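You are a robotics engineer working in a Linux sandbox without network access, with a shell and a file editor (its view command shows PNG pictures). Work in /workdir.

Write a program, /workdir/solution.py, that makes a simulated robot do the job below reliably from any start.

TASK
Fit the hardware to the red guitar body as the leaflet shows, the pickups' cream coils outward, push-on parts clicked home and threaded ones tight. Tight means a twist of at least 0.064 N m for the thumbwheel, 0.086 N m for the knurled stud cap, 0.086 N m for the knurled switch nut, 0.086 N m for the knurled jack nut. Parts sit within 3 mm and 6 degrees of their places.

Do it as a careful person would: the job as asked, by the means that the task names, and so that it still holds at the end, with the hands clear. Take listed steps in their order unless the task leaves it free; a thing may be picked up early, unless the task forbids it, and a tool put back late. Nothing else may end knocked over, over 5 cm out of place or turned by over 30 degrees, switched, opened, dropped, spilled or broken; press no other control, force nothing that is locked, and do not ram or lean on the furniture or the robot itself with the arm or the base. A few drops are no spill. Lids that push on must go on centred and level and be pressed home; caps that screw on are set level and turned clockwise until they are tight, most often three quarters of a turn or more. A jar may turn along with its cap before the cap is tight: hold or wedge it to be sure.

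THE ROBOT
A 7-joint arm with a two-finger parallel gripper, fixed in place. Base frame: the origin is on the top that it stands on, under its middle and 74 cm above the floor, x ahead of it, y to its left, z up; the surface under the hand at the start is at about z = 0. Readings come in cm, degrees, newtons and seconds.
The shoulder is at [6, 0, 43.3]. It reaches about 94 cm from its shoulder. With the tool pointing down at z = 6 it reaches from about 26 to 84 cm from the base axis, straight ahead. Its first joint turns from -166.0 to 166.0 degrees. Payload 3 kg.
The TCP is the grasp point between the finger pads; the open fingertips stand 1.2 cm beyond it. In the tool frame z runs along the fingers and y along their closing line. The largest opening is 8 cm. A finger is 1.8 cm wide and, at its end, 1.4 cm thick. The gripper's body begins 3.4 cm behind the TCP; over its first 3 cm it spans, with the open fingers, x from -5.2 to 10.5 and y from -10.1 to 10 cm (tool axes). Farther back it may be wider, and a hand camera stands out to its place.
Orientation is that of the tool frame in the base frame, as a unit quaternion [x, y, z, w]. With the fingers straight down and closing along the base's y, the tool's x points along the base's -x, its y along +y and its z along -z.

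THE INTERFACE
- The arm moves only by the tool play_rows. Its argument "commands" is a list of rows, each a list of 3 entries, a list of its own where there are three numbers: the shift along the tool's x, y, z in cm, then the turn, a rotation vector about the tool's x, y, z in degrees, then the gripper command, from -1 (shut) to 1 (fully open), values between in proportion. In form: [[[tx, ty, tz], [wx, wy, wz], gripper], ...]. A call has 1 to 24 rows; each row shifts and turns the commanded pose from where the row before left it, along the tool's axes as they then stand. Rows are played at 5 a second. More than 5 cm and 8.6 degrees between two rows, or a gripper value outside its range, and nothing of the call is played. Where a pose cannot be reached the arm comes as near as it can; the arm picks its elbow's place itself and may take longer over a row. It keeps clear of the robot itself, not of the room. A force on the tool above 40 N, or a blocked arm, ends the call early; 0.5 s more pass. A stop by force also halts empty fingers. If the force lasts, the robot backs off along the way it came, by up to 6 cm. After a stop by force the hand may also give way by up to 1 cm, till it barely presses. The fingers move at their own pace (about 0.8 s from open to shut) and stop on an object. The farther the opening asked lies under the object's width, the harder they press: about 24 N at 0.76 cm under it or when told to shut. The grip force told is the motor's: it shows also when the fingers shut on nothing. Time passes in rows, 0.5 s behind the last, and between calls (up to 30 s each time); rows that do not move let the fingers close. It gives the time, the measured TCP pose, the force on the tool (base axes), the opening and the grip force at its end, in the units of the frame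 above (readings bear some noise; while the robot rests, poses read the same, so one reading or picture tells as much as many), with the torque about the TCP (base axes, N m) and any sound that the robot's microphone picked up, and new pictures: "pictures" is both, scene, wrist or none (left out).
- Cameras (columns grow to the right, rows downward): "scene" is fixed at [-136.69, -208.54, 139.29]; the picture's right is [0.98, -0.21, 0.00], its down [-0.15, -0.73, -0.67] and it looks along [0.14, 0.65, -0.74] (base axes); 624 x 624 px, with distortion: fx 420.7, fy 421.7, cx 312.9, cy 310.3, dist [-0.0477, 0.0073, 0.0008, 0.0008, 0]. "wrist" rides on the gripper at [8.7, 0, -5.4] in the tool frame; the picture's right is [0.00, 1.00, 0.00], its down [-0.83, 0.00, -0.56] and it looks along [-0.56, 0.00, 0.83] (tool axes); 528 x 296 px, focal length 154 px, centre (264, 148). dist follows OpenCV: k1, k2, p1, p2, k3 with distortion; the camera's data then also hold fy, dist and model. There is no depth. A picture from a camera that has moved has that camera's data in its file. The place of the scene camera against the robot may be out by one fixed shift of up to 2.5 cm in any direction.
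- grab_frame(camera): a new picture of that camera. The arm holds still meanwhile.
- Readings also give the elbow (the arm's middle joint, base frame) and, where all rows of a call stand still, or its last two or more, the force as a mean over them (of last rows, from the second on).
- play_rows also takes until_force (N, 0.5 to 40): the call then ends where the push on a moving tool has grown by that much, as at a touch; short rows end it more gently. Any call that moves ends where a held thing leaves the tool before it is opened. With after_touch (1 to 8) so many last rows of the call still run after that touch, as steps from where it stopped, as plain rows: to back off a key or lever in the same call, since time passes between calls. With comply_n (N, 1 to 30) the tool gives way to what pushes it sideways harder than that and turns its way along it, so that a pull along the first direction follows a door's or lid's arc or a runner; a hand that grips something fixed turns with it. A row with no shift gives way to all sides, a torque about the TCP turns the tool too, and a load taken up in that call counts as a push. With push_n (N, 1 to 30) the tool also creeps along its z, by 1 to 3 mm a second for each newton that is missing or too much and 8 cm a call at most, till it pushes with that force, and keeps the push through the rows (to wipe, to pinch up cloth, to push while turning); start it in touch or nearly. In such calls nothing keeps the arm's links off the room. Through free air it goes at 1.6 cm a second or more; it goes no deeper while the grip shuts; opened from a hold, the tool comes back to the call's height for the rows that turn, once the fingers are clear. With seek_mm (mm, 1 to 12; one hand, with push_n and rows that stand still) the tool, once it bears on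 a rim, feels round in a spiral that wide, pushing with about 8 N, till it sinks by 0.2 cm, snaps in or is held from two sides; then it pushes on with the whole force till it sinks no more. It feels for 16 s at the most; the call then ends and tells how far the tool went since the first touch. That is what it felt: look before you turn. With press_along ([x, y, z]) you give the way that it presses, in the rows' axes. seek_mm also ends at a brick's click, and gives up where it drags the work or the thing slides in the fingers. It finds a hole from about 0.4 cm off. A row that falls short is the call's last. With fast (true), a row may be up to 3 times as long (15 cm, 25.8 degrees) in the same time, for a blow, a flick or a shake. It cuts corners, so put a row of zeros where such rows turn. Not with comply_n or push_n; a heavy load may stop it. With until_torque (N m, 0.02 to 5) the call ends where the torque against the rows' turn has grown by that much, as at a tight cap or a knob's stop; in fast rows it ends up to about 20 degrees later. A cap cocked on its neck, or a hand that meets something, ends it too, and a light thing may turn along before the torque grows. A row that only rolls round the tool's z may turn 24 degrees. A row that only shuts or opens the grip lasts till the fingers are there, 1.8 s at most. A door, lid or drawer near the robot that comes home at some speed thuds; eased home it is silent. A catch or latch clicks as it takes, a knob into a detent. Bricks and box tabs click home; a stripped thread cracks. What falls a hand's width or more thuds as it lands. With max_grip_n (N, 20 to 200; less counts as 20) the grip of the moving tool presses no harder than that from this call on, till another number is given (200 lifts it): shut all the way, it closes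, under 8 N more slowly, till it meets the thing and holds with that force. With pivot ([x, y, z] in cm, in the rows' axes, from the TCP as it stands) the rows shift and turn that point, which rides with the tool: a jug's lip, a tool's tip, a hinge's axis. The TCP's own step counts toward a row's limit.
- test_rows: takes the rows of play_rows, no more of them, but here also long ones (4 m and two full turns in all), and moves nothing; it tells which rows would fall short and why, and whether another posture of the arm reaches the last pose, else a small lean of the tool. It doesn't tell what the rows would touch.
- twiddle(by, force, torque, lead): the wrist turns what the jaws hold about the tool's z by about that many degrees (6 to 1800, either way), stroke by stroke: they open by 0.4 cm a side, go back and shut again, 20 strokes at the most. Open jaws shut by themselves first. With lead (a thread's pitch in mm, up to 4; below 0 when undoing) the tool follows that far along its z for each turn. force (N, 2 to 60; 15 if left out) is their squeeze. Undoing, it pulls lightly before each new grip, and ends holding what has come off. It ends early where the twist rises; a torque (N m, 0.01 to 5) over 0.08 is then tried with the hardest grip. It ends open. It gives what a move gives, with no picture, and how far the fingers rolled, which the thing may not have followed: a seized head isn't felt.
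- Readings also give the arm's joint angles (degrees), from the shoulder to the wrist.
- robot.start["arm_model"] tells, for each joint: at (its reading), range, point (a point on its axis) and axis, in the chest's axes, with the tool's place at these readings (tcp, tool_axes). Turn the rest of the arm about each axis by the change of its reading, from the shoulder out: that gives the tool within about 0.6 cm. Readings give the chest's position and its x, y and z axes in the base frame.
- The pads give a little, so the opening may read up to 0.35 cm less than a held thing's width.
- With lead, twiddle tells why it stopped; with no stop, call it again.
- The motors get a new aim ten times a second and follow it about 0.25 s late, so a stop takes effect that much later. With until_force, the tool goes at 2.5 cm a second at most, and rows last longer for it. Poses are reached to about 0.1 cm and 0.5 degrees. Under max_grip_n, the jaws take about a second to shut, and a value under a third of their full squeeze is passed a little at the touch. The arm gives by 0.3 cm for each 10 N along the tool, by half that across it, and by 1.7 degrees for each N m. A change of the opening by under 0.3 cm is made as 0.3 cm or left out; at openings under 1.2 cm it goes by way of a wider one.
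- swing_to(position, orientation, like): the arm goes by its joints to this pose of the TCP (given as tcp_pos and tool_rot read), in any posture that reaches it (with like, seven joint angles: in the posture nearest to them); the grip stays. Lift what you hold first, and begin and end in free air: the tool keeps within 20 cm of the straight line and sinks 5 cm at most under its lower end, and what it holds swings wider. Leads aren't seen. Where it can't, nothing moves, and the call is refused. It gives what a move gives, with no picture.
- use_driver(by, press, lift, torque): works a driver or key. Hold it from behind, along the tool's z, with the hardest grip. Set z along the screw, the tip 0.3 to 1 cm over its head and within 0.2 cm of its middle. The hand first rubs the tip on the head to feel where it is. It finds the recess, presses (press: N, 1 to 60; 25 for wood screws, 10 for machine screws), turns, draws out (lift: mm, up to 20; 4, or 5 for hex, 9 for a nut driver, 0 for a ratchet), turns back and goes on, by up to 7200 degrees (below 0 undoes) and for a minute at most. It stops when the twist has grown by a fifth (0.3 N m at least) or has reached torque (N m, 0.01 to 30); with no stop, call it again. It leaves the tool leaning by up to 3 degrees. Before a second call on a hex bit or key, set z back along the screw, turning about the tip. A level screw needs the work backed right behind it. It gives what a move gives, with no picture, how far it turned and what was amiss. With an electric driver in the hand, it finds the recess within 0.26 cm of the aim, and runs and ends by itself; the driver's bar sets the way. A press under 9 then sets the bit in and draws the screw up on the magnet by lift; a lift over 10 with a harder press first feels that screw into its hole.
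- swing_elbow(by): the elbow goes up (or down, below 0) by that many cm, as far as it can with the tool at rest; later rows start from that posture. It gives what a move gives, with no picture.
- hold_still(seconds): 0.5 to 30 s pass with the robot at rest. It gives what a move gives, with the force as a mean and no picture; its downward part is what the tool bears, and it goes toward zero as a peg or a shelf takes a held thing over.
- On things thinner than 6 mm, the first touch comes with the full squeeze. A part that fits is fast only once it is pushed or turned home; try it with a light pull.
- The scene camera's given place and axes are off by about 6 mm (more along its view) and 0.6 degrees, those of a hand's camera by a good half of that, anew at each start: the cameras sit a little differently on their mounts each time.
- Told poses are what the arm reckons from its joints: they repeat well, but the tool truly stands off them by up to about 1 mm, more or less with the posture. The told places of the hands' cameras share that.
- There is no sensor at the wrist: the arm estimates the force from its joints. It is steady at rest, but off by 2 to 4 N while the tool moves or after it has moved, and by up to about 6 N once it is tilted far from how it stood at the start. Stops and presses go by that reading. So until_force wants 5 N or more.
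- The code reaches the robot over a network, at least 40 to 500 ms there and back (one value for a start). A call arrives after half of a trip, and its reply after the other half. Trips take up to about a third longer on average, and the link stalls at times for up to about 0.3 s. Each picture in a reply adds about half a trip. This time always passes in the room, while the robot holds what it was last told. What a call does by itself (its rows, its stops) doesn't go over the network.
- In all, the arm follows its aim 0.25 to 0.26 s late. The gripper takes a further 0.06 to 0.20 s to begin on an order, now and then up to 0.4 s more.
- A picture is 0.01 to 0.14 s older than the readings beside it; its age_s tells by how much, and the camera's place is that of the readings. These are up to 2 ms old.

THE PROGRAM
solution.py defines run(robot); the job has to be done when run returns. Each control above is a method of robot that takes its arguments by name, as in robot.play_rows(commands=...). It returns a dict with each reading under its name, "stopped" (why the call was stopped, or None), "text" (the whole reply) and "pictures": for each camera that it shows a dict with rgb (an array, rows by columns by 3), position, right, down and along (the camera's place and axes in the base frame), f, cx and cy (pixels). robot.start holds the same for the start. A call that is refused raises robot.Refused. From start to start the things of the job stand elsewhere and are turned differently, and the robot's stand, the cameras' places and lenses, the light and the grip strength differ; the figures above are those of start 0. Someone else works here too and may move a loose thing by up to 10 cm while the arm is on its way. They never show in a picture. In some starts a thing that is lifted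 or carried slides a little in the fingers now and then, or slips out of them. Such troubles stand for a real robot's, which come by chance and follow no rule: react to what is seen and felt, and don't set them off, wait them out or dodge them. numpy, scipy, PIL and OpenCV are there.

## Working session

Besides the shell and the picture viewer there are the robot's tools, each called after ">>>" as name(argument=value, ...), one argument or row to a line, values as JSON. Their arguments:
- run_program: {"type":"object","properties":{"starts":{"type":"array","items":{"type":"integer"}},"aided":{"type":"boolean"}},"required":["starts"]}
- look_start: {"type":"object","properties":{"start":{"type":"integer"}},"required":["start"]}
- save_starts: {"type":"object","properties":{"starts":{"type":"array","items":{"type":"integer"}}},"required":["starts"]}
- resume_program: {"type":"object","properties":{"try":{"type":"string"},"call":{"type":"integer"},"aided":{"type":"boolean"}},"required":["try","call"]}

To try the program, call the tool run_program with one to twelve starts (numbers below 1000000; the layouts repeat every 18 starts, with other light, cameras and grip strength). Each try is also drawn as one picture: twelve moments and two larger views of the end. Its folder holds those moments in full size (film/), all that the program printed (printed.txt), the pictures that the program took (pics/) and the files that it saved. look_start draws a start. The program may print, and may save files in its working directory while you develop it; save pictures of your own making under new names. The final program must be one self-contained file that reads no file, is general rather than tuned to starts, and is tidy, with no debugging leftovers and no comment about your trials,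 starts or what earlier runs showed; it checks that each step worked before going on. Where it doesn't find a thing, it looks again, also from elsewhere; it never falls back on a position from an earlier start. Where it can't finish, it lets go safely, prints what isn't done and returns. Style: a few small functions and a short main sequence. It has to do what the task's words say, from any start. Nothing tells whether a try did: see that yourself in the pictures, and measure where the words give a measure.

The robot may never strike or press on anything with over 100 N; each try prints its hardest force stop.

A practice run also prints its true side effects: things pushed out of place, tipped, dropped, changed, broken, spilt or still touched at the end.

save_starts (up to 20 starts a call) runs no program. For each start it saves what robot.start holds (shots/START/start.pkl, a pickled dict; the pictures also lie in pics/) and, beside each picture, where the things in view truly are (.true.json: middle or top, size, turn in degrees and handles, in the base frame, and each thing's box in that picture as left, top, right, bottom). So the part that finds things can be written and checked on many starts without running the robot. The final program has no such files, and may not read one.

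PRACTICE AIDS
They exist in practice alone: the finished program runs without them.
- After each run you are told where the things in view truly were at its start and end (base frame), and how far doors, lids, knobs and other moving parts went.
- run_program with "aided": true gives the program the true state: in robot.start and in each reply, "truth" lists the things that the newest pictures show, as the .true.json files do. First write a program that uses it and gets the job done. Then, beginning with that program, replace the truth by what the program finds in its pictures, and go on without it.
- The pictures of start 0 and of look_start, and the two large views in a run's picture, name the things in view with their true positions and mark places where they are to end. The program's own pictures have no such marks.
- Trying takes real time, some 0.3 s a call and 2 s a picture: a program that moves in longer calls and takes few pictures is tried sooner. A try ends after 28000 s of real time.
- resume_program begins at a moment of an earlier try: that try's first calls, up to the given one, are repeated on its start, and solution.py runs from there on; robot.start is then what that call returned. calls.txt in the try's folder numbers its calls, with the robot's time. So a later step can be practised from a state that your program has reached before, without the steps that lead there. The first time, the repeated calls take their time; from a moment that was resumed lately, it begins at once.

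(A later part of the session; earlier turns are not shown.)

View /workdir/pics/a.png

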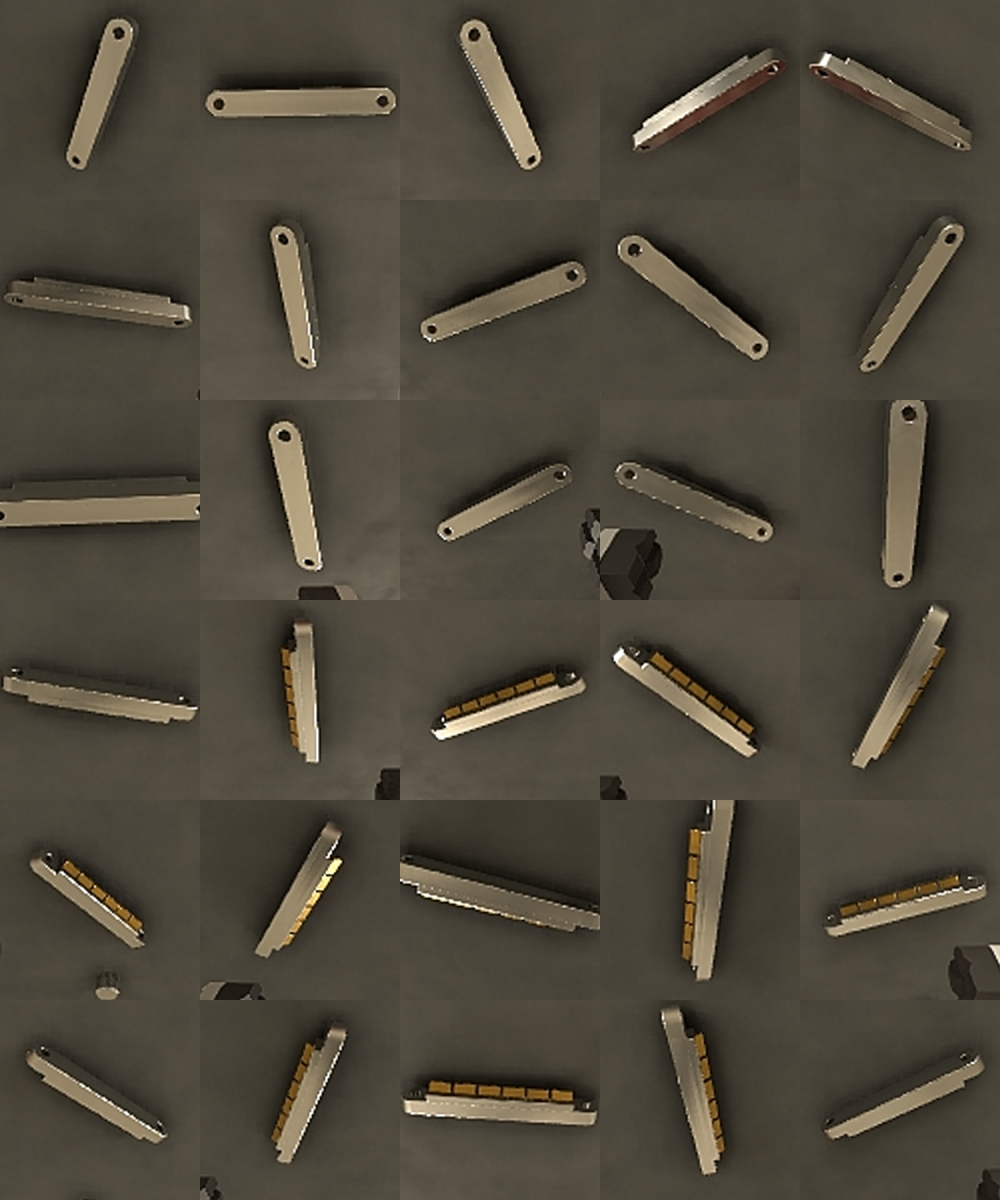

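```bash
cd /workdir/dev; wc -l src/*; cat src/p1_geometry.py src/p2_models.py
```

```text
   72 src/dev_hooks.py
  166 src/p1_geometry.py
  196 src/p2_models.py
  288 src/p3_vision.py
  175 src/p4_scene.py
  181 src/p5_arm.py
  255 src/p6_planner.py
  401 src/p7_job.py
 1734 total
"""Fits the hardware to the red guitar body, in the order of the leaflet.

Lengths are in cm and angles in degrees. A pose is a 4x4 matrix, in the base frame unless said otherwise.
"""
from collections import namedtuple
from contextlib import suppress
from copy import copy, deepcopy
from dataclasses import dataclass, field
from functools import lru_cache
from itertools import islice, product

import cv2
import numpy as np
from scipy.interpolate import CubicSpline
from scipy.ndimage import gaussian_filter1d
from scipy.optimize import least_squares, linear_sum_assignment
from scipy.spatial import cKDTree
from scipy.spatial.transform import Rotation
from scipy.special import expit

inv, norm = np.linalg.inv, np.linalg.norm


class Trouble(Exception):
    """Something did not go as it should; the step may be tried again."""


class Cramped(Trouble):
    """There is no room for the hand to take a part."""


class Refusal(Trouble):
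    """The robot would not make a move, or not all of it."""


# ---------------------------------------------------------------- geometry

X, Y, Z = range(3)


def turn(axis, degrees):
    """Turn about one axis; an array of angles gives an array of poses."""
    angle = np.radians(degrees)
    pose = np.tile(np.eye(4), np.shape(angle) + (1, 1))
    i, j = (axis + 1) % 3, (axis + 2) % 3
    pose[..., i, i] = pose[..., j, j] = np.cos(angle)
    pose[..., j, i], pose[..., i, j] = np.sin(angle), -np.sin(angle)
    return pose


def spins(period):
    return turn(Z, np.arange(0, 360, period))


def at(x=0.0, y=0.0, z=0.0, yaw=0.0):
    pose = turn(Z, yaw)
    pose[:3, 3] = x, y, z
    return pose


def motion(values):
    """Pose of a shift (three numbers) and a rotation vector (three more)."""
    pose = at(*values[:3])
    pose[:3, :3] = Rotation.from_rotvec(values[3:6], degrees=True).as_matrix()
    return pose


def rotation_vector(pose):
    return Rotation.from_matrix(pose[:3, :3]).as_rotvec(degrees=True)


def apply(pose, points):
    return np.asarray(points) @ pose[:3, :3].T + pose[:3, 3]


def unit(vectors):
    return vectors / norm(vectors, axis=-1, keepdims=True)


def wrap(degrees, period=360):
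    return (degrees + period / 2) % period - period / 2


def heading(vector):
    return np.degrees(np.arctan2(vector[1], vector[0]))


def lattice(*axes):
    return np.stack(np.meshgrid(*axes, indexing="ij"), -1)


def raised(xy, z):
    return np.concatenate([xy, np.broadcast_to(z, xy.shape[:-1])[..., None]], -1)


def flat(pose):
    """The pose on the table that lies under this one."""
    return at(*pose[:2, 3], 0, heading(pose[:2, 0]))


def between(start, goal, step, degrees=8):
    """Poses on the straight way from one pose to another, at most `step` and `degrees` apart."""
    shift, twist = goal[:3, 3] - start[:3, 3], rotation_vector(inv(start) @ goal)
    shares = np.linspace(0, 1, 2 + int(max(norm(shift) / step, norm(twist) / degrees)))
    return np.array([at(*shift * share) @ start @ motion([0, 0, 0, *twist * share]) for share in shares])


def pointing_down(pitch=0.0):
    """Fingers down and closing along y, the camera looking along +x; a negative pitch raises the camera."""
    return turn(Y, 180 - pitch)


class Block(namedtuple("Block", "x y half_x half_y radius bottom top colour")):
    """An upright prism with rounded corners. One without a colour is a hole in those before it."""

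    def outside(self, xy):
        """Signed distance from the rim, seen from above."""
        excess = np.abs(xy - (self.x, self.y)) - (self.half_x - self.radius, self.half_y - self.radius)
        return norm(np.maximum(excess, 0), axis=-1) + np.minimum(excess.max(-1), 0) - self.radius

    def rim(self, count=None):
        """Points along the rim, anticlockwise."""
        angles = np.radians(np.arange(3, 366, 6))
        outward = np.c_[np.cos(angles), np.sin(angles)]
        corners = np.sign(outward) * (self.half_x - self.radius, self.half_y - self.radius)
        return evenly(corners + self.radius * outward + (self.x, self.y), count)

    def hull(self, margin):
        """Closely set points on the upper and lower edges, a margin farther out."""
        rim = self._replace(half_x=self.half_x + margin, half_y=self.half_y + margin).rim(400)
        return np.vstack([raised(rim, self.bottom), raised(rim, self.top)])


class Slab:
    """An upright prism with a smooth outline through the given points."""

    def __init__(self, points, bottom, top, colour):
        self.bottom, self.top, self.colour = bottom, top, colour
        knots = np.r_[0, np.cumsum(norm(np.diff(points, axis=0), axis=1) ** 0.5)]
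        curve = CubicSpline(knots, points)(np.linspace(0, knots[-1], 600))
        self.outline = evenly(np.vstack([curve, curve[:1]]), 500)
        self.tree = cKDTree(self.outline)
        self.outward = unit(np.roll(self.outline, -1, 0) - np.roll(self.outline, 1, 0))[:, ::-1] * (1, -1)

    def outside(self, xy):
        distance, nearest = self.tree.query(xy)
        return distance * np.sign(((xy - self.outline[nearest]) * self.outward[nearest]).sum(-1))

    def rim(self):
        return self.outline[::2]


def evenly(loop, count=None):
    """Evenly spaced points along a line that ends where it began."""
    length = np.r_[0, np.cumsum(norm(np.diff(loop, axis=0), axis=1))]
    places = np.linspace(0, length[-1], count or int(np.clip(length[-1] / 0.15, 12, 90)), endpoint=False)
    return np.stack([np.interp(places, length, column) for column in loop.T], 1)


def disc(radius, bottom, top, colour, x=0.0, y=0.0):
    return Block(x, y, radius, radius, radius, bottom, top, colour)


def hole(radius, top, x=0.0, y=0.0):
    return disc(radius, top, top, None, x, y)


# ---------------------------------------------------------------- the things

TABLE, RED, WOOD, BRASS, ORANGE, CREAM, CHROME, BLACK = range(8)
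LIGHT, PALE, GLINT = 8, 9, 10  # all but TABLE and BLACK; BRASS, CREAM or CHROME; CHROME or a bright spot on grey
TINTS = np.array([  # log brightness, red over green and green over blue, each relative to the table
    (0, 0, 0), (-.18, .68, .06), (.03, .29, .40), (.1, .27, .76), (-.04, .53, .58), (.56, .1, .26),
    (.6, .03, .05), (-.68, .04, .05)])
BOARD_TOP, PEG_TOP, BODY_TOP = 0.8, 1.7, 4.2
FINGERTIP = 1.2

# The tool's pose in the frame of the part. With `aside`, the hand stands off to one side and the jaws sweep the part in.
Grip = namedtuple("Grip", "pose width cost aside", defaults=[0.0])


@dataclass(eq=False)
class Kind:
    """A thing as it lies at rest: the origin is under its middle."""
    name: str
    blocks: list
    period: int = 360                  # it looks the same after this turn
    grips: list = field(default_factory=list)
    pegged: bool = False               # it waits on the pegs of a board
    drop: float = 0.0                  # it may be let go this far over its seat
    rest: float = 0.0                  # how far over its seat it stands before it is pushed or turned home
    turns: int = 0                     # length of its thread
    torque: float = 0.0                # twist that counts as tight, N m
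    twist_at: float = 0.0              # height of the TCP over its seat for the last turns
    click: float = 0.0                 # push that clicks it home, N
    presses: list = ()                 # ways to set the fingertips on it for that
    upend: np.ndarray = field(default_factory=lambda: np.eye(4))  # its frame, seen from its seat
    hull: np.ndarray = None            # points that span its silhouette, if it has no flat face on top
    righted: "Kind" = None             # if it has fallen over: how it lies after a quarter turn that lifts its +x side

    def __post_init__(self):
        self.solids = [block for block in self.blocks if block.colour is not None]
        self.points = np.vstack([raised(block.rim()[::2], z) for block in self.solids for z in (block.bottom, block.top)])
        self.radius, self.height = norm(self.points[:, :2], axis=1).max(), self.points[:, 2].max()


@dataclass(eq=False)
class Thing:
    kind: Kind
    pose: np.ndarray


def grips(width, sole, x=0.0, y=0.0, yaw=0.0, pitches=(0,), cost=0.0):
    """Ways to pinch a part at (x, y), with the lowest edge of the fingers `sole` over its foot."""
    ways = []
    for pitch in pitches:
        tool = pointing_down(pitch) @ at(-.6 * np.clip(pitch / 45, -1, 1), 0, -.8)
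        lowest = apply(tool, [(-.9, 0, FINGERTIP), (.9, 0, FINGERTIP)])[:, 2].min()
        ways.append(Grip(at(x, y, sole - lowest, yaw) @ tool, width, cost + abs(pitch) / 10))
    return ways


@lru_cache(None)
def rough_grips(kind):
    """Further ways to get hold of a part in an awkward place, good only for moving it; the easiest first."""
    ways = []
    for yaw in np.arange(0, 360, 7.5 if kind.radius < 2 else 90):
        long, width, _ = np.ptp(apply(at(yaw=-yaw), kind.points), axis=0)
        room = min(3.6 - width / 2, 2.8)
        for along, aside in product((0, -1, 1), (0, -.5, .5, -1, 1)):
            x, y = at(yaw=yaw)[:2, 0] * along * np.clip(long / 2 - 1.3, .5, 4)
            ways += [way._replace(aside=aside * room) for way in
                     grips(width, min(kind.height / 10, .15), x, y, yaw, (0, 25, -25, -45, -52),
                           cost=2 * abs(along) + abs(aside * room) + 2 * (kind is TIP) * width) if room > 0]
    return sorted(ways, key=lambda way: way.cost)


def lying(profile, lean):
    """Pose and surface points of a turned shape, given as (height, radius) pairs, that lies on its side."""
    length, radius = np.max(profile, axis=0)
    pose = at(z=radius - length * np.radians(lean) / 4) @ turn(Y, 90 - lean) @ at(z=-length / 2)
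    spins = turn(Z, np.arange(0, 360, 15))
    return pose, apply(pose, np.vstack([spins[:, :3, :3] @ (r, 0, z) for z, r in profile]))


def turning(width, middle):
    """Grips that let the hand tip a part over about the line between the fingers."""
    return grips(width, middle - .52, pitches=(-50,)) + grips(width, middle - .52, yaw=180, pitches=(30,))


def round_tumbles(kind):
    """The ways in which a cap or a knob may lie after a fall: upright, on its side or upside down."""
    radius, height, colour, width = kind.radius, kind.height, kind.blocks[0].colour, kind.grips[0].width
    _, hull = lying([(0, radius), (height, radius)], 0)
    blocks = [Block(0, 0, height / 2, half * radius, .1, 0, top * radius, colour) for half, top in ((1, 1.4), (.3, 2))]
    on_side = Kind(kind.name, blocks, 360, turning(width, radius), hull=hull[hull[:, 2] > .7 * radius], righted=kind)
    blocks = [disc(radius, 0, height, colour), hole(.32, height)]
    return kind, on_side, Kind(kind.name, blocks, 15, turning(width, height / 2), righted=on_side)


def bar_tumbles(kind):
    """The same for the tailpiece or the bridge. These are too long to be tipped, and are rolled over by one end."""
    plate, height = kind.blocks[0], kind.height
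    half_width, hold = plate.half_y, kind.blocks[-1].half_x - .3

    def by_an_end(thickness, middle):
        return [way for end in (-1, 1) for way in grips(thickness, middle - .52, 0, end * hold, end * 90, (-50,))]

    blocks = [Block((block.bottom + block.top - height) / 2, 0, (block.top - block.bottom) / 2, block.half_x - block.radius / 3,
                    .05, 0, half_width + block.half_y, block.colour if block.half_y > .3 else BRASS) for block in kind.solids]
    on_side = Kind(kind.name, blocks, 360, by_an_end(height, half_width), righted=kind)
    blocks = [Block(0, 0, half_width, plate.half_x, plate.radius, 0, height, plate.colour)]
    blocks += [hole(block.radius, height, 0, block.x) for block in kind.blocks if block.colour is None]
    return kind, on_side, Kind(kind.name, blocks, 180, by_an_end(2 * half_width, height - plate.top / 2), righted=on_side)


LEANS = (0, -15, 15, -30, -45)


def on_peg(width, below):
    """Grips that reach below a part while it is on its peg, and grips for when it lies flat."""
    return grips(width, -below, pitches=(0, 15)) + grips(width, .03, pitches=(0, 15), cost=2)


WHEEL = Kind("thumbwheel", [disc(.88, 0, .4, BRASS), hole(.25, .4)], 15, on_peg(1.75, .5),
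             pegged=True, rest=.4, turns=6, torque=.064, twist_at=1.05)
TAILPIECE = Kind("tailpiece", [Block(0, 0, 5, .85, .85, 0, .8, CHROME), hole(.35, .8, -4.1), hole(.35, .8, 4.1),
                               Block(0, 0, 2.88, .69, .1, .8, 1.35, CHROME)], 180, grips(1.7, .15, pitches=LEANS))
CAP = Kind("stud cap", [disc(.8, 0, 1.05, GLINT), disc(.68, 1.05, 1.25, GLINT)], 15,
           grips(1.55, .4) + grips(1.55, .1, pitches=LEANS[1:]), rest=.33, turns=3, torque=.086, twist_at=1.95)
BRIDGE = Kind("bridge", [Block(0, 0, 4.3, .6, .6, 0, .7, PALE), hole(.24, .7, -3.7), hole(.24, .7, 3.7),
                         Block(0, 0, 3.1, .6, .1, .7, 1.0, PALE), Block(0, 0, 3.05, .22, .05, 1.0, 1.25, PALE)],
              180, grips(1.2, .15, pitches=LEANS))
PICKUP = Kind("pickup", [Block(-.95, 0, .95, 3.45, .95, 0, 2.3, BLACK), Block(.95, 0, .95, 3.45, .95, 0, 2.3, CREAM)]
              + [disc(.27, 2.3, 2.3, CHROME, -.95, y) for y in np.arange(-2.5, 3)], 360,
              [way for yaw in range(0, 360, 90) for way in grips(3.8 if yaw % 180 else 6.9, 1.4, yaw=yaw, pitches=LEANS[:3])],
              drop=.6)
RING = Kind("pickup ring", [Block(0, 0, 2.3, 4.45, .4, 0, .7, CREAM), Block(0, 0, 1.93, 3.5, .1, .7, .7, None)], 180,
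            grips(.9, .3, y=-3.98) + grips(.9, .3, y=3.98), pegged=True, drop=.75, rest=.05, click=20,
            presses=grips(7.2, .7, pitches=LEANS) + grips(4.1, .7, yaw=90, pitches=LEANS, cost=4))
DISC = Kind("switch disc", [disc(1.7, 0, .2, CREAM), hole(.62, .2)], 15, on_peg(3.35, .2), pegged=True, drop=.3)
SWITCH_NUT = Kind("switch nut", [disc(.98, 0, .6, BRASS), hole(.6, .6)], 15, on_peg(1.95, .3),
                  pegged=True, rest=.52, turns=6, torque=.086, twist_at=1.38)
JACK_PLATE = Kind("jack plate", [Block(0, 0, 1.8, 1.8, .5, 0, .2, BLACK), hole(.5, .2)], 90, on_peg(3.6, .2),
                  pegged=True, drop=.3)
JACK_NUT = Kind("jack nut", [disc(.83, 0, .6, CHROME), hole(.5, .6)], 15, on_peg(1.7, .3),
                pegged=True, rest=.52, turns=6, torque=.086, twist_at=1.38)
CONTROL_PLATE = Kind("control plate", [Block(0, 0, 7.9, 1.7, 1.7, 0, .2, CHROME)]
                     + [hole(.48, .2, x) for x in (-6, -2, 2, 6)], 180,
                     [way for x in (0, -4, 4, -6, 6) for way in grips(3.4, -.2, x, cost=abs(x) / 4)
                      + grips(3.4, .03, x, cost=3 + abs(x) / 4)], pegged=True, drop=.8)
CREAM_KNOB, BLACK_KNOB = (
    Kind(name, [disc(1.2, 0, 1.2, colour), disc(1.1, 1.2, 1.4, colour), disc(.7, 1.4, 1.4, BRASS)], 15,
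         grips(2.4, .7) + grips(2.4, .45, pitches=LEANS[1:]), drop=.2, rest=.1, click=14,
         presses=grips(0, 1.4, pitches=LEANS))
    for name, colour in (("cream knob", CREAM), ("black knob", BLACK)))
TIP_AT_REST, TIP_HULL = lying([(0, .37), (1.28, .51), (1.68, .3)], 5)
TIP = Kind("switch tip", [Block(0, 0, .85, .48, .4, 0, .95, ORANGE)], 360,
           [Grip(at(.3, 0, .52) @ pointing_down(-50) @ at(.6, 0, -.9), 1.0, 0)],
           rest=.3, click=20, presses=grips(0, 1.68, pitches=LEANS), upend=inv(TIP_AT_REST), hull=TIP_HULL)

PICKUP_ON_SIDE = Kind(PICKUP.name, [Block(.1, 0, .95, 3.1, .1, 0, 3.72, BLACK), Block(-1, 0, .15, 3.45, .05, 0, 3.8, GLINT)],
                      360, turning(6.9, 1.9), righted=PICKUP)
PICKUP_UPSIDE_DOWN = Kind(PICKUP.name, [Block(0, 0, 1.9, 3.45, .1, 0, 2.3, CHROME)], 180, turning(6.9, 1.15), righted=PICKUP_ON_SIDE)
TUMBLES = {ways[0].name: ways for ways in (*map(round_tumbles, (CAP, CREAM_KNOB, BLACK_KNOB)), *map(bar_tumbles, (TAILPIECE, BRIDGE)),
                                           (PICKUP, PICKUP_ON_SIDE, PICKUP_UPSIDE_DOWN))}

POSTS, STUDS = [(-5.91, 3.7), (-5.91, -3.7)], [(-10.51, 4.1), (-10.51, -4.1)]
SWITCH, JACK, CAVITIES = (15.08, 9.99), (-16.7, 6.6), (-1.53, 8.69)
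CONTROLS = at(-8.72, -10.84, BODY_TOP, 8)
SHAFTS = [tuple(apply(CONTROLS, (x, 0, 0))[:2]) for x in (-6, -2, 2, 6)]
OUTLINE = [
    (19.0, 2.9), (17.9, 3.7), (16.9, 5.5), (17.73, 7.35), (20.48, 8.96), (21.52, 10.95), (20.16, 12.55), (16.25, 13.64),
    (11.04, 12.58), (6.38, 11.06), (1.75, 11.78), (-3.2, 14.66), (-9.1, 16.24), (-14.51, 15.21), (-18.44, 11.92),
    (-20.73, 6.88), (-21.41, .07), (-20.44, -6.79), (-18.15, -11.87), (-14.37, -15.13), (-9.42, -16.26), (-3.53, -14.91),
    (.65, -12.15), (4.86, -10.69), (9.48, -11.71), (13.57, -12.65), (17.19, -11.63), (18.18, -10.36), (17.62, -8.67),
    (15.69, -7.67), (14.41, -6.09), (15.28, -4.18), (17.7, -3.68), (19.1, -2.9)]
BODY = Kind("guitar body", [Slab(OUTLINE, 0, BODY_TOP, RED)]
            + [Block(x, 0, 2, 3.55, .3, BODY_TOP, BODY_TOP, None) for x in CAVITIES]
            + [Block(16.3, 0, 4, 2.75, .4, BODY_TOP, BODY_TOP, None)])
FITTINGS = Kind("fittings of the body", [disc(.45, BODY_TOP, 6.2, CHROME, *xy) for xy in POSTS + STUDS]
                + [disc(.45, BODY_TOP, 5.4, BRASS, *xy) for xy in SHAFTS]
                + [disc(.6, BODY_TOP, 6.35, CHROME, *SWITCH), disc(.5, BODY_TOP, 5.05, CHROME, *JACK)]
                + [disc(.8, 1.4, 2.8, CHROME, *xy) for xy in ((-22, 0), (22.1, 10.8))])
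BOARD = Kind("parts board", [Block(0, 0, 8, 8.5, .05, 0, BOARD_TOP, LIGHT)], 180)
LEAFLET_FOOT = Kind("leaflet", [Block(0, 0, 21, 7, .1, 0, 0, LIGHT)], 180)
LEAFLET = Kind("leaflet", [Block(0, 8.8 + z * .29, 22.5, 11.2 - z * .29, .1, z - 2, z, LIGHT) for z in range(2, 30, 2)],
               hull=np.array([(x, z * .577, z) for x in (-21, 21) for z in (0, 26.4)]))
STAND = Kind("robot stand", [disc(11, 0, 7, BLACK), Block(-2.42, 4.3, 17.08, 17.4, .1, 7, 10, BLACK),
                             Block(6, 0, 10.4, 9.6, 9.6, 10, 30, BLACK)])

SEARCH_ORDER = ([CONTROL_PLATE], [RING], [PICKUP], [TAILPIECE, BRIDGE], [DISC], [JACK_PLATE],
                [CREAM_KNOB, BLACK_KNOB, WHEEL, SWITCH_NUT, TIP, CAP, JACK_NUT])
STEPS = (  # what the leaflet shows: each part with its seat in the frame of the body
    [(WHEEL, at(*xy, 4.7)) for xy in POSTS] + [(TAILPIECE, at(STUDS[0][0], 0, 4.6, 90))]
    + [(CAP, at(*xy, 5.4)) for xy in STUDS] + [(BRIDGE, at(POSTS[0][0], 0, 5.1, 90))]
    + [(PICKUP, at(CAVITIES[0], 0, 2.9, 180)), (PICKUP, at(CAVITIES[1], 0, 2.9))]
    + [(RING, at(x, 0, BODY_TOP)) for x in CAVITIES]
    + [(DISC, at(*SWITCH, BODY_TOP)), (SWITCH_NUT, at(*SWITCH, 4.4)), (TIP, at(*SWITCH, 5.45))]
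    + [(JACK_PLATE, at(*JACK, BODY_TOP)), (JACK_NUT, at(*JACK, 4.4)), (CONTROL_PLATE, CONTROLS)]
    + [(kind, at(*xy, 4.6)) for kind, xy in zip((CREAM_KNOB, BLACK_KNOB) * 2, SHAFTS)])
```

```bash
cd /workdir/dev; cat src/p3_vision.py src/p4_scene.py
```

```text
# ---------------------------------------------------------------- seeing

class View:
    """A picture of the hand's camera. `mount` corrects the place and the axes that the camera is told to have."""

    def __init__(self, picture, tool, opening):
        self.rgb, self.tool = picture["rgb"].astype(np.float32), tool
        self.focal, self.centre = picture["f"], np.array([picture["cx"], picture["cy"]]) - 0.5
        self.told = at(*picture["position"])
        self.told[:3, :3] = Rotation.from_matrix(np.c_[picture["right"], picture["down"], picture["along"]]).as_matrix()
        self.mount, self.colours = np.zeros(6), None
        self.free = np.zeros(self.rgb.shape[:2], np.float32)
        self.free[2:int(0.89 * len(self.free)), 2:-2] = 1
        for side, (near, far) in product((-1, 1), (((1.15, 1.6), (-.9, 1.9)), ((-.9, 1.9), (-3.4, 4.2)))):
            self.hide(apply(tool, [(x, side * (opening / 2 + y), z) for x in (-1.15, 1.15) for z, thick in (near, far)
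                                   for y in (max(-.12, thick - 2.5), thick)]))
        self.past_fingers = self.free.copy()
        for block in STAND.blocks:
            self.hide(block.hull(.3))

    @property
    def camera(self):
        return self.told @ motion(self.mount)

    def pixels(self, points, camera=None):
        local = apply(inv(self.camera if camera is None else camera), points)
        return local[..., :2] / np.maximum(local[..., 2:], 0.05) * self.focal + self.centre

    def cover(self, points):
        """The part of the picture that the hull of these points covers."""
        points, mask = points[apply(inv(self.camera), points)[:, 2] > 0.5], np.zeros_like(self.free)
        if len(points) > 2:
            cv2.fillConvexPoly(mask, cv2.convexHull(self.pixels(points).round().astype(np.int32)), 1)
        return mask

    def hide(self, points):
        self.free *= 1 - self.cover(points)

    def of_hand(self):
        """The same view for looking at what the fingers hold, which nothing else can hide."""
        view = copy(self)
        view.free = self.past_fingers
        return view

    def classify(self, grey):
        """Tell for each pixel how likely each colour is, given the table's colour."""
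        tint = tints(self.rgb, grey)
        bare = (np.abs(tint) < (.45, .08, .1)).all(-1) & (self.free > 0)
        if bare.mean() > 0.1:
            tint[..., 0] -= np.median(tint[bare, 0])
        tint[..., 1:] = cv2.GaussianBlur(tint[..., 1:], (0, 0), 0.6)
        fits = np.stack([1 / (1 + (((tint - mean) / (.22, .08, .12)) ** 2).sum(-1) / 6) ** 4 for mean in TINTS])
        fits /= fits.sum(0)
        level = np.ascontiguousarray(tint[..., 0])
        spot = np.clip((level - cv2.morphologyEx(cv2.blur(level, (2, 2)), cv2.MORPH_OPEN, np.ones((7, 7))) - .12) / .15, 0, 1)
        self.colours = np.float32([*fits, 1 - fits[TABLE] - fits[BLACK], fits[BRASS] + fits[CREAM] + fits[CHROME],
                                   fits[CHROME] + fits[TABLE] * spot])


def tints(rgb, grey):
    return ((np.log(rgb + 8) - np.log(grey + 8)) @ np.array([(1 / 3, 1, 0), (1 / 3, -1, 1), (1 / 3, 0, -1)])).astype(np.float32)


def table_colour(views):
    pixels = np.vstack([cv2.blur(view.rgb, (5, 5))[view.free > 0][::7] for view in views])
    level = pixels.mean(1)
    return np.median(pixels[(np.ptp(pixels, axis=1) < 0.25 * level) & (level > 30) & (level < 125)], axis=0)


def sample(image, pixels):
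    shape = pixels.shape[:-1]
    pixels = pixels.reshape(-1, shape[-1], 2).astype(np.float32)
    return cv2.remap(image, pixels, None, cv2.INTER_LINEAR).reshape(shape + image.shape[2:])


def blend(views, points, colours):
    """How likely the colours are at these points, and how well the points are seen; near, steep views count most."""
    total, weights = np.zeros((len(colours),) + points.shape[:-1]), np.zeros(points.shape[:-1])
    for view in views:
        pixels, rays = view.pixels(points), view.camera[:3, 3] - points
        weight = sample(view.free, pixels) * (30 * rays[..., 2] / (rays ** 2).sum(-1)) ** 4
        total += [weight * sample(view.colours[colour], pixels) for colour in colours]
        weights += weight
    return total / (weights + 1e-4), weights


@lru_cache(None)
def pattern(kind, step):
    """For each colour on a thing's top, points with weights: positive on that colour, negative around it."""
    rim = np.vstack([block.rim() for block in kind.blocks])
    reach = np.ceil((np.abs(rim).max(0) + 5 * step + .6) / step)
    xy = lattice(*(np.arange(-n, n + 1) * step for n in reach))
    paint, level = np.full(xy.shape[:2], -1), np.full(xy.shape[:2], kind.blocks[0].top)
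    for block in kind.blocks:
        inside = block.outside(xy) < 0
        paint[inside], level[inside] = -1 if block.colour is None else block.colour, block.top
    layers = {}
    for colour in set(paint.flat) - {-1}:
        own = paint == colour
        around = ~own & (cv2.distanceTransform(np.uint8(~own), cv2.DIST_L2, 5) * step < .45 + 2 * step)
        layers[colour] = raised(xy, level)[own | around], (own / own.sum() - around / around.sum())[own | around]
    return layers


def grain(kind):
    """Spacing at which a thing is searched for."""
    return 0.5 if np.abs(kind.blocks[0].rim()).max() > 8.2 else 0.2


def search(views, kind, low, high, height, allowed):
    """The best matches of a thing that stands at this height within a rectangle, as (score, pose), best first."""
    step, layers = grain(kind), pattern(kind, grain(kind) / 2)
    xy = lattice(*(np.arange(a, b, step) for a, b in zip(low, high)))
    if not xy.size:
        return []
    top = np.mean([np.average(points[:, 2], weights=weights > 0) for points, weights in layers.values()])
    maps, seen = blend(views, raised(xy, height + top), list(layers))
    seen = np.float32(seen > .01)
    maps = [np.where(seen, image, cv2.blur(image * seen, (25, 25)) / (cv2.blur(seen, (25, 25)) + 1e-3)) for image in maps]
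    reach = int(max(norm(points[:, :2], axis=1).max() for points, _ in layers.values()) / step) + 2
    edges = (np.arange(-reach, reach + 2) - .5) * step
    best, yaws = np.zeros(seen.shape), np.zeros(seen.shape)
    for yaw in np.arange(0, kind.period, 15 if kind.period == 15 else np.clip(200 // reach, 3, 15)):
        score = 0
        for image, (points, weights) in zip(maps, layers.values()):
            kernel = np.histogram2d(*apply(at(yaw=yaw + .1), points)[:, :2].T + 1e-3, edges, weights=weights)[0]
            score = score + cv2.filter2D(np.float32(image), -1, kernel, borderType=cv2.BORDER_CONSTANT) / len(layers)
        yaws[score > best], best = yaw, np.maximum(best, score)
    peaks = (best == cv2.dilate(best, np.ones((7, 7)))) & (best * cv2.dilate(seen, np.ones((9, 9))) > 0.1)
    if peaks.any():
        peaks[peaks] = allowed(xy[peaks])
    return sorted(((best[i, j], at(*xy[i, j], height, yaws[i, j])) for i, j in np.argwhere(peaks)), key=lambda hit: -hit[0])[:40]


def silhouette_likeness(views, hull, colour):
    """How much more of a colour there is just inside the silhouette of a convex shape than just outside it."""
    sums = np.zeros((2, 2))
    for view in views:
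        shape, brush = view.cover(hull), np.ones((7, 7))
        for side, band in enumerate((shape - cv2.erode(shape, brush), cv2.dilate(shape, brush) - shape)):
            sums[side] += (band * view.free * view.colours[colour]).sum(), (band * view.free).sum()
    return sums[:, 0] / (sums[:, 1] + 3) @ (1, -1)


def likeness(views, kind, pose):
    """How well the pictures show this thing at this pose: near 1 for a perfect match, near 0 for none."""
    if kind.hull is not None:
        return silhouette_likeness(views, apply(pose, kind.hull), kind.blocks[0].colour)
    scores = []
    for colour, (points, weights) in pattern(kind, grain(kind) / 2).items():
        (shown,), seen = blend(views, apply(pose, points), [colour])
        own, around = ((sign * weights > 0) & (seen > 1e-3) for sign in (1, -1))
        scores.append(shown[own].mean() - shown[around].mean() if own.sum() > 4 and around.sum() > 4 else 0)
    return np.mean(scores)


def outlines(kind, eye):
    """Edges of a thing seen from `eye`, all in its own frame: points, tangents, the colour inside and weights."""
    if kind.hull is not None:
        ahead = unit(kind.hull.mean(0) - eye)
        across = unit(np.cross(ahead, (.6, .8, 0)))
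        flat = unit(kind.hull - eye) @ np.c_[across, np.cross(across, ahead)]
        order = cv2.convexHull(np.float32(flat * 100), returnPoints=False).ravel()
        loop = evenly(kind.hull[np.r_[order, order[0]]], 40)
        yield loop, unit(np.roll(loop, -1, 0) - np.roll(loop, 1, 0)), kind.blocks[0].colour, np.ones(len(loop))
        return
    for block in kind.blocks:
        rim = raised(block.rim(), block.top)[::-1 if block.colour is None else 1]
        tangents = unit(np.roll(rim, -1, 0) - np.roll(rim, 1, 0))
        facing = (np.cross(tangents, (0, 0, 1)) * unit(eye - rim)).sum(1)
        weights = np.where(facing * (block.top - block.bottom) > .05, .25, 1.0)
        for other in kind.blocks:
            flush = (other.top, other.colour) == (block.top, block.colour)
            if other is not block and other.colour is not None and (other.top > block.top or flush):
                for z in (other.bottom, other.top):
                    sight = rim + (eye - rim) * (max(z, block.top) - block.top) / (eye[2] - block.top)
                    weights[other.outside(sight[:, :2]) < .06] = 0
            elif other is not block and other.colour is None and block.colour is not None:
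                weights[other.outside(rim[:, :2]) < .3] = 0
        yield rim, tangents, kind.blocks[0].colour if block.colour is None else block.colour, weights


def edges_in(view, kind, pose, reach):
    """Look `reach` pixels to either side of each edge of the model for the edge in the picture."""
    found, steps = [], np.arange(-reach - 2, reach + 2.01, .25)
    for points, tangents, colour, weights in outlines(kind, apply(inv(pose), view.camera[:3, 3])):
        pixels = view.pixels(apply(pose, points))
        along = unit(view.pixels(apply(pose, points + .01 * tangents)) - pixels + 1e-9)
        normals = along[:, ::-1] * (-1, 1)
        lines = pixels[:, None] + normals[:, None] * steps[:, None]
        profile = sum(sample(view.rgb, lines + k * along[:, None]) for k in (-.7, 0, .7)) / 3
        slope = norm(gaussian_filter1d(profile, 2.4, axis=1, order=1), axis=-1) * 4
        own = sample(view.colours[colour], lines)
        peak = (slope >= np.roll(slope, 1, 1)) & (slope >= np.roll(slope, -1, 1))
        merit = peak * np.sqrt(slope) * (np.maximum(np.roll(own, 5, 1) - np.roll(own, -5, 1), 0) + .05)
        best = 8 + np.argmax((merit * np.exp(-(steps / reach) ** 2))[:, 8:-8], axis=1)
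        rows = np.arange(len(points))
        before, here, after = (slope[rows, best + k] for k in (-1, 0, 1))
        offsets = steps[best] + .25 * np.clip((before - after) / (2 * (before - 2 * here + after) - 1e-6), -1, 1)
        seen = (weights > 0) & (sample(view.free, lines)[:, 4:-4].min(1) > .99)
        seen &= apply(inv(view.camera) @ pose, points)[:, 2] > 1
        strength = weights * peak[rows, best] * np.clip(here / 8, 0, 1)
        found.append(np.c_[points, pixels + normals * offsets[:, None], normals, strength, weights][seen])
    return np.vstack(found)


Fit = namedtuple("Fit", "pose mount support")
# How far a pose may be off, along and about the three axes.
FLAT, ASLANT = (1, 1, 0, 0, 0, 15), (1, 1, 1, 10, 10, 15)
PINCHED, CARRIED = (.3, .05, 0, 0, 0, 1), (.03, .03, .5, 0, 6, 1)
MOUNT_PLAY = (.3, .3, .3, .4, .4, .4)


def fit(views, kind, pose, freedom=FLAT, reach=6.0, frame=None, mount_freedom=(0,) * 6):
    """Move a thing's model, with the given freedom in `frame`, until its edges lie on those in the pictures."""
    freedom, frame = np.r_[freedom, mount_freedom].astype(float), pose if frame is None else frame
    freedom[5] *= kind.period > 15
    free, state, mount = np.flatnonzero(freedom), np.zeros(12), views[0].mount

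    def moved(state):
        return frame @ motion(state) @ inv(frame) @ pose

    def misfit(state, edges):
        return np.concatenate([
            ((view.pixels(apply(moved(state), seen[:, :3]), view.told @ motion(mount + state[6:])) - seen[:, 3:5])
             * seen[:, 5:7]).sum(1) for view, seen in zip(views, edges)])

    for span in np.geomspace(reach, 1.5, 4):
        edges = [edges_in(view, kind, moved(state), span) for view in views]
        strength = np.concatenate([seen[:, 7] for seen in edges])
        for _ in range(4):
            errors = misfit(state, edges)
            slopes = np.stack([(misfit(state + 1e-3 * np.eye(12)[k], edges) - errors) / 1e-3 for k in free], 1)
            weights = strength / (1 + (errors / (span / 3)) ** 2) ** 2
            stiffness = slopes.T @ (slopes * weights[:, None]) + np.diag(freedom[free] ** -2)
            state[free] -= np.linalg.solve(stiffness, slopes.T @ (weights * errors) + state[free] / freedom[free] ** 2)
        for view in views:
            view.mount = mount + state[6:]
    return Fit(moved(state), mount + state[6:], weights.sum() / (sum(seen[:, 8].sum() for seen in edges) + 3))


def fit_silhouette(views, hull, pose):
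    """Move a small orange shape over the table until it parts the pictures best into inside and outside: (misfit, pose)."""
    patches = []
    for view in views:
        pixels = view.pixels(apply(pose, hull).mean(0)).round() + lattice(*[np.arange(-14, 15)] * 2).reshape(1, -1, 2)
        pixels = pixels[:, sample(view.free, pixels)[0] > .5]
        if pixels.size > 600:
            patches.append((view, pixels[0], np.log(sample(view.rgb, pixels)[0] + 8) @ (150, 0, -50)))

    def misfit(state):
        errors = [np.zeros(1)]
        for view, pixels, shown in patches:
            rim = view.pixels(apply(pose @ at(*state[:2], 0, 50 * state[2]), hull))
            rim = rim[cv2.convexHull(np.float32(rim), returnPoints=False).ravel()]
            outward = unit(np.roll(rim, -1, 0) - rim + 1e-9)[:, ::-1] * (1, -1)
            inside = expit((state[3] - ((pixels[:, None] - rim) * outward).sum(-1).max(1)) / .35)[:, None]
            shading = np.c_[np.ones(len(pixels)), pixels - pixels.mean(0)]
            basis = np.c_[shading * inside, shading * (1 - inside)]
            errors.append(shown - basis @ np.linalg.lstsq(basis, shown, rcond=None)[0])
        return np.concatenate(errors)

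    result = least_squares(misfit, np.zeros(4), loss="soft_l1", f_scale=8, max_nfev=25)
    return result.cost, pose @ at(*result.x[:2], 0, 50 * result.x[2])


def as_pinched(view, pose):
    """The pose of the switch tip once the fingers have it: their pads lift it a little, and may hold it askew."""
    across = np.linspace(-.9, .9, 37)
    mouth = apply(pose, lattice((-.8, -.7, -.6), across, (.47,))[:, :, 0])
    shown = np.log(sample(view.rgb, view.pixels(mouth)) + 8) @ (1, 0, -1)
    orange = np.clip(shown - np.median(shown[:, np.abs(across) > .78]) - .15, 0, .35)
    aside = np.clip((orange * across).sum() / (orange.sum() + 1), -.2, .2)
    return pose @ at(.4, 0, .08, -heading((1.1, aside))) @ at(-.4)


def edge_support(views, kind, pose):
    """How well the nearest views that show this place bear out the edges of a thing there."""
    showing = [view for view in views if sample(view.free, view.pixels(pose[None, None, :3, 3])) > .5]
    nearest = sorted(showing, key=lambda view: norm((view.camera - pose)[:3, 3]))[:3]
    return fit(nearest, kind, pose, reach=3).support if nearest else 0


def best_fit(views, kind, poses, **options):
    return max((fit(views, kind, pose, **options) for pose in poses),
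               key=lambda result: result.support + likeness(views, kind, result.pose))


# ---------------------------------------------------------------- what lies where

FIELD = (-45, -90), (95, 90)  # corners of the rectangle that the arm can look at


def distance(things, points, steep=1.0):
    """Distance of each point from the nearest of the things, up to 4 cm; heights count `steep` times."""
    nearest, low, high = np.full(len(points), 4.0), points.min(0) - 4, points.max(0) + 4
    for thing in things:
        origin, reach = thing.pose[:3, 3], (thing.kind.radius, thing.kind.radius, thing.kind.height + 2)
        if (origin + reach < low).any() or (origin - reach > high).any():
            continue
        local = apply(inv(thing.pose), points)
        for block in thing.kind.solids:
            rise = np.maximum(block.bottom - local[:, 2], local[:, 2] - block.top) * steep
            close = rise < nearest
            if close.any():
                nearest[close] = np.minimum(nearest[close], np.maximum(block.outside(local[close, :2]), rise[close]))
    return nearest


def beside(thing, xy):
    """Distance of places from a thing's outline, seen from above."""
    local = apply(inv(thing.pose), raised(xy, 0))[..., :2]
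    return np.min([block.outside(local) for block in thing.kind.solids], axis=0)


def corners(thing):
    return apply(thing.pose, thing.kind.points)


def alike(first, second):
    """Whether two sightings of a part agree."""
    change, period = inv(first.pose) @ second.pose, first.kind.period
    return first.kind is second.kind and norm(change[:3, 3]) < .15 and (period == 15 or abs(wrap(heading(change[:2, 0]), period)) < 5)


def share_out(kinds, hits):
    """One thing for each of the kinds, each at a place of its own, from (score, thing) matches."""
    places = []
    for score, thing in sorted(hits, key=lambda hit: -hit[0]):
        rivals = next((place for first, place in places if beside(first, thing.pose[:2, 3]) < .4), None)
        if rivals is None:
            places.append((thing, rivals := {}))
        rivals.setdefault(thing.kind.name, (score, thing))
    scores = np.array([[place.get(kind.name, [0])[0] for _, place in places] for kind in kinds]).reshape(len(kinds), len(places))
    return [places[j][1][kinds[i].name][1] for i, j in zip(*linear_sum_assignment(-scores)) if scores[i, j] > .45]


class Scene:
    """The places of the table, the body, the leaflet, the boards and the parts."""

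    def __init__(self):
        self.table = self.body = self.leaflet = None
        self.boards, self.loose, self.pegs, self.steps_done = [], [], [], []
        self.dead_ends = []  # poses of the hand at which it failed to take a part
        self.handled = set()  # names of the parts that the hand has been at, and that may thus have fallen over

    def named(self, kind):
        return [thing for thing in self.loose if thing.kind.name == kind.name]

    def attitudes(self, kind):
        return TUMBLES.get(kind.name, [kind]) if kind.name in self.handled else [kind]

    def fitted(self):
        return [Thing(kind, self.body.pose @ seat @ kind.upend) for kind, seat in self.steps_done]

    def obstacles(self, but=None):
        fixed = [Thing(STAND, at()), self.body, self.body and Thing(FITTINGS, self.body.pose), self.leaflet]
        return [thing for thing in fixed + self.boards + self.pegs + self.loose + self.fitted() if thing not in (None, but)]

    def shade(self, view):
        """Leave out of a view what the leaflet hides."""
        if self.leaflet:
            view.hide(corners(self.leaflet))
        return view

    def find_furniture(self, views):
        xy = lattice(*(np.arange(a, b, .5) for a, b in zip(*FIELD)))
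        (bare,), _ = blend(views, raised(xy, 0), [TABLE])
        _, patches = cv2.connectedComponents(cv2.erode(np.uint8(bare > .7), np.ones((5, 5))))
        near = patches[(norm(xy, axis=-1) < 45) & (patches > 0)]
        middle, (long, wide), yaw = cv2.minAreaRect(np.float32(xy[np.isin(patches, np.flatnonzero(np.bincount(near) > 200))]))
        self.table = self.table or Thing(Kind("table", [Block(0, 0, long / 2 + 1, wide / 2 + 1, 0, -9, 0, TABLE)]), at(*middle, 0, yaw))
        hits = search(views, BODY, *FIELD, 0, lambda xy: beside(self.table, xy) < -7)
        if not hits or hits[0][0] < .4:
            raise Trouble("the guitar body is not in sight")
        self.body = Thing(BODY, fit(views, BODY, hits[0][1], mount_freedom=MOUNT_PLAY).pose)

        def inland(xy):
            return (beside(self.table, xy) < -7) & (beside(self.body, xy) > 7)

        for score, pose in search(views, LEAFLET_FOOT, *FIELD, 0, inland)[:1]:
            away = (pose[:2, 3] - self.body.pose[:2, 3]) @ pose[:2, 1] > 0
            feet = [pose @ at(yaw=0 if away else 180) @ at(x, -7) for x in range(-10, 11, 2)]
            self.leaflet = Thing(LEAFLET, best_fit(views, LEAFLET, feet, reach=10).pose)
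        for view in views:
            self.shade(view)
        self.boards = []
        for score, pose in search(views, BOARD, *FIELD, 0, inland):
            if score > .3 and all(beside(board, pose[:2, 3]) > 5 for board in self.boards):
                self.boards.append(Thing(BOARD, best_fit(views, BOARD, (pose, pose @ at(yaw=90))).pose))

    def matches(self, views, kind, low, high, others):
        """Matches of a part within a rectangle, on the table, the boards and the body, but clear of `others`."""
        supports = [(self.table, 0), *product(self.boards, (BOARD_TOP, PEG_TOP)[:1 + kind.pegged]), (self.body, BODY_TOP)]
        taken = others + self.fitted() + [Thing(FITTINGS, self.body.pose)] + [self.leaflet] * bool(self.leaflet)
        hits = []
        for support, height in supports:
            def allowed(xy):
                covered = [beside(other, xy) < 0 for other, level in supports if level > height and other is not support]
                return ((beside(support, xy) < (0 if height else -3)) & ~np.any(covered, 0)
                        & (beside(Thing(STAND, at()), xy) > -2) & (distance(taken, raised(xy, 1), 0) > .4))

            outline, rim = corners(support)[:, :2], kind.radius + 2
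            hits += search(views, kind, np.maximum(outline.min(0) - rim, low), np.minimum(outline.max(0) + rim, high), height, allowed)
        return sorted(hits, key=lambda hit: -hit[0])

    def find_parts(self, views, wanted):
        """Find the wanted parts: the large ones first, then the small ones, sharing their matches out between them."""
        self.loose = []
        for group in SEARCH_ORDER:
            kinds = [kind for kind in wanted if kind in group]
            self.loose += share_out(kinds, [
                (score + edge_support(views, kind, pose) + .15 * (pose[2, 3] == PEG_TOP), Thing(kind, pose))
                for upright in dict.fromkeys(kinds) for kind in self.attitudes(upright)
                for score, pose in self.matches(views, kind, *FIELD, self.loose)[:12]])
        dbg(*[f"\nfound {t.kind.name} {attitude(t.kind)} {t.pose[:3, 3]} {likeness(views, t.kind, t.pose):.2f} {where(t.kind, t.pose)}" for t in self.loose])

    def find_again(self, views, thing):
        """Find a part in close views, at or near the place where it was; tell whether it was found."""
        place, reach, all_round = thing.pose[:3, 3], thing.kind.radius + 11, len(views) > 2
        bounds, others = (place[:2] - reach, place[:2] + reach), [other for other in self.loose if other is not thing]

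        def merit(kind, result):
            return result.support + likeness(views, kind, result.pose) + .3 * (norm((result.pose[:3, 3] - place) * (1, 1, 3)) < 1)

        fits = [(kind, fit(views, kind, pose)) for kind in (self.attitudes(thing.kind) if all_round else [thing.kind])
                for _, pose in [(0, thing.pose)] + self.matches(views, kind, *bounds, others)[:3]]
        kind, result = max(fits, key=lambda entry: merit(*entry) + entry[1].support)
        dbg("again", kind.name, len(views), round(merit(kind, result), 2), "support", round(result.support, 2), "moved", result.pose[:3, 3] - place, attitude(kind), off(kind, result.pose))
        if all_round:  # from several sides it also shows if the part lies on top of something
            aslant = best_fit(views, kind, [at(z=z) @ result.pose for z in (-1, 0, 1)], freedom=ASLANT)
            dbg("aslant", round(merit(kind, aslant), 2), "support", round(aslant.support, 2), aslant.pose[:3, 3], aslant.pose[:3, 2], off(kind, aslant.pose))
            result = aslant if aslant.support > result.support + .1 else result
        if merit(kind, result) < .72 or result.support < .22:
            return False
        pose = result.pose
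        if kind.righted:  # the fingers will set it level
            middle = pose @ at(z=kind.height / 2)
            pose = at(z=middle[2, 3] - kind.height / 2) @ flat(middle)
        pose = at(z=max(0, -pose[2, 3])) @ pose
        if kind.hull is not None:  # its two ends look much alike
            ends = [fit_silhouette(views, kind.hull, end) if kind is TIP else (1, end) for end in pose @ spins(180)]
            _, pose = min(ends, key=lambda end: end[0] * (1 - .05 * end[1][:3, 0] @ thing.pose[:3, 0]))
            dbg("ends", [(round(c), round(heading(p[:2, 0]))) for c, p in ends], round(heading(thing.pose[:2, 0])), off(kind, pose))
        thing.kind, thing.pose = kind, pose
        return True

    def follow_body(self, view, seat):
        """Correct the body's pose, as it matters at one seat, from a close view; tell whether the body was there."""
        for thing in self.fitted():
            view.hide(corners(thing))
        frame, play = self.body.pose @ seat, (.5, .5, .1, .15, .15, 2)
        result = fit([view], BODY, self.body.pose, play, frame=frame)
        if result.support < .35:
            nearby = [frame @ at(x, y, 0, yaw) @ inv(frame) @ self.body.pose
                      for x, y, yaw in product((-1, 0, 1), (-1, 0, 1), range(-15, 16, 5))]
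            result = fit([view], BODY, best_fit([view], BODY, nearby, frame=frame).pose, play, frame=frame)
        pose = at(*(result.pose @ seat)[:2, 3], 0, heading(result.pose[:2, 0])) @ at(*-seat[:2, 3])
        dbg("body", (pose @ seat - self.body.pose @ seat)[:2, 3], (inv(self.body.pose) @ result.pose @ seat - seat)[2, 3].round(2), rotation_vector(inv(self.body.pose) @ result.pose), "support", round(result.support, 2))
        if result.support > .3:
            self.body.pose = pose
        return result.support > .3
```

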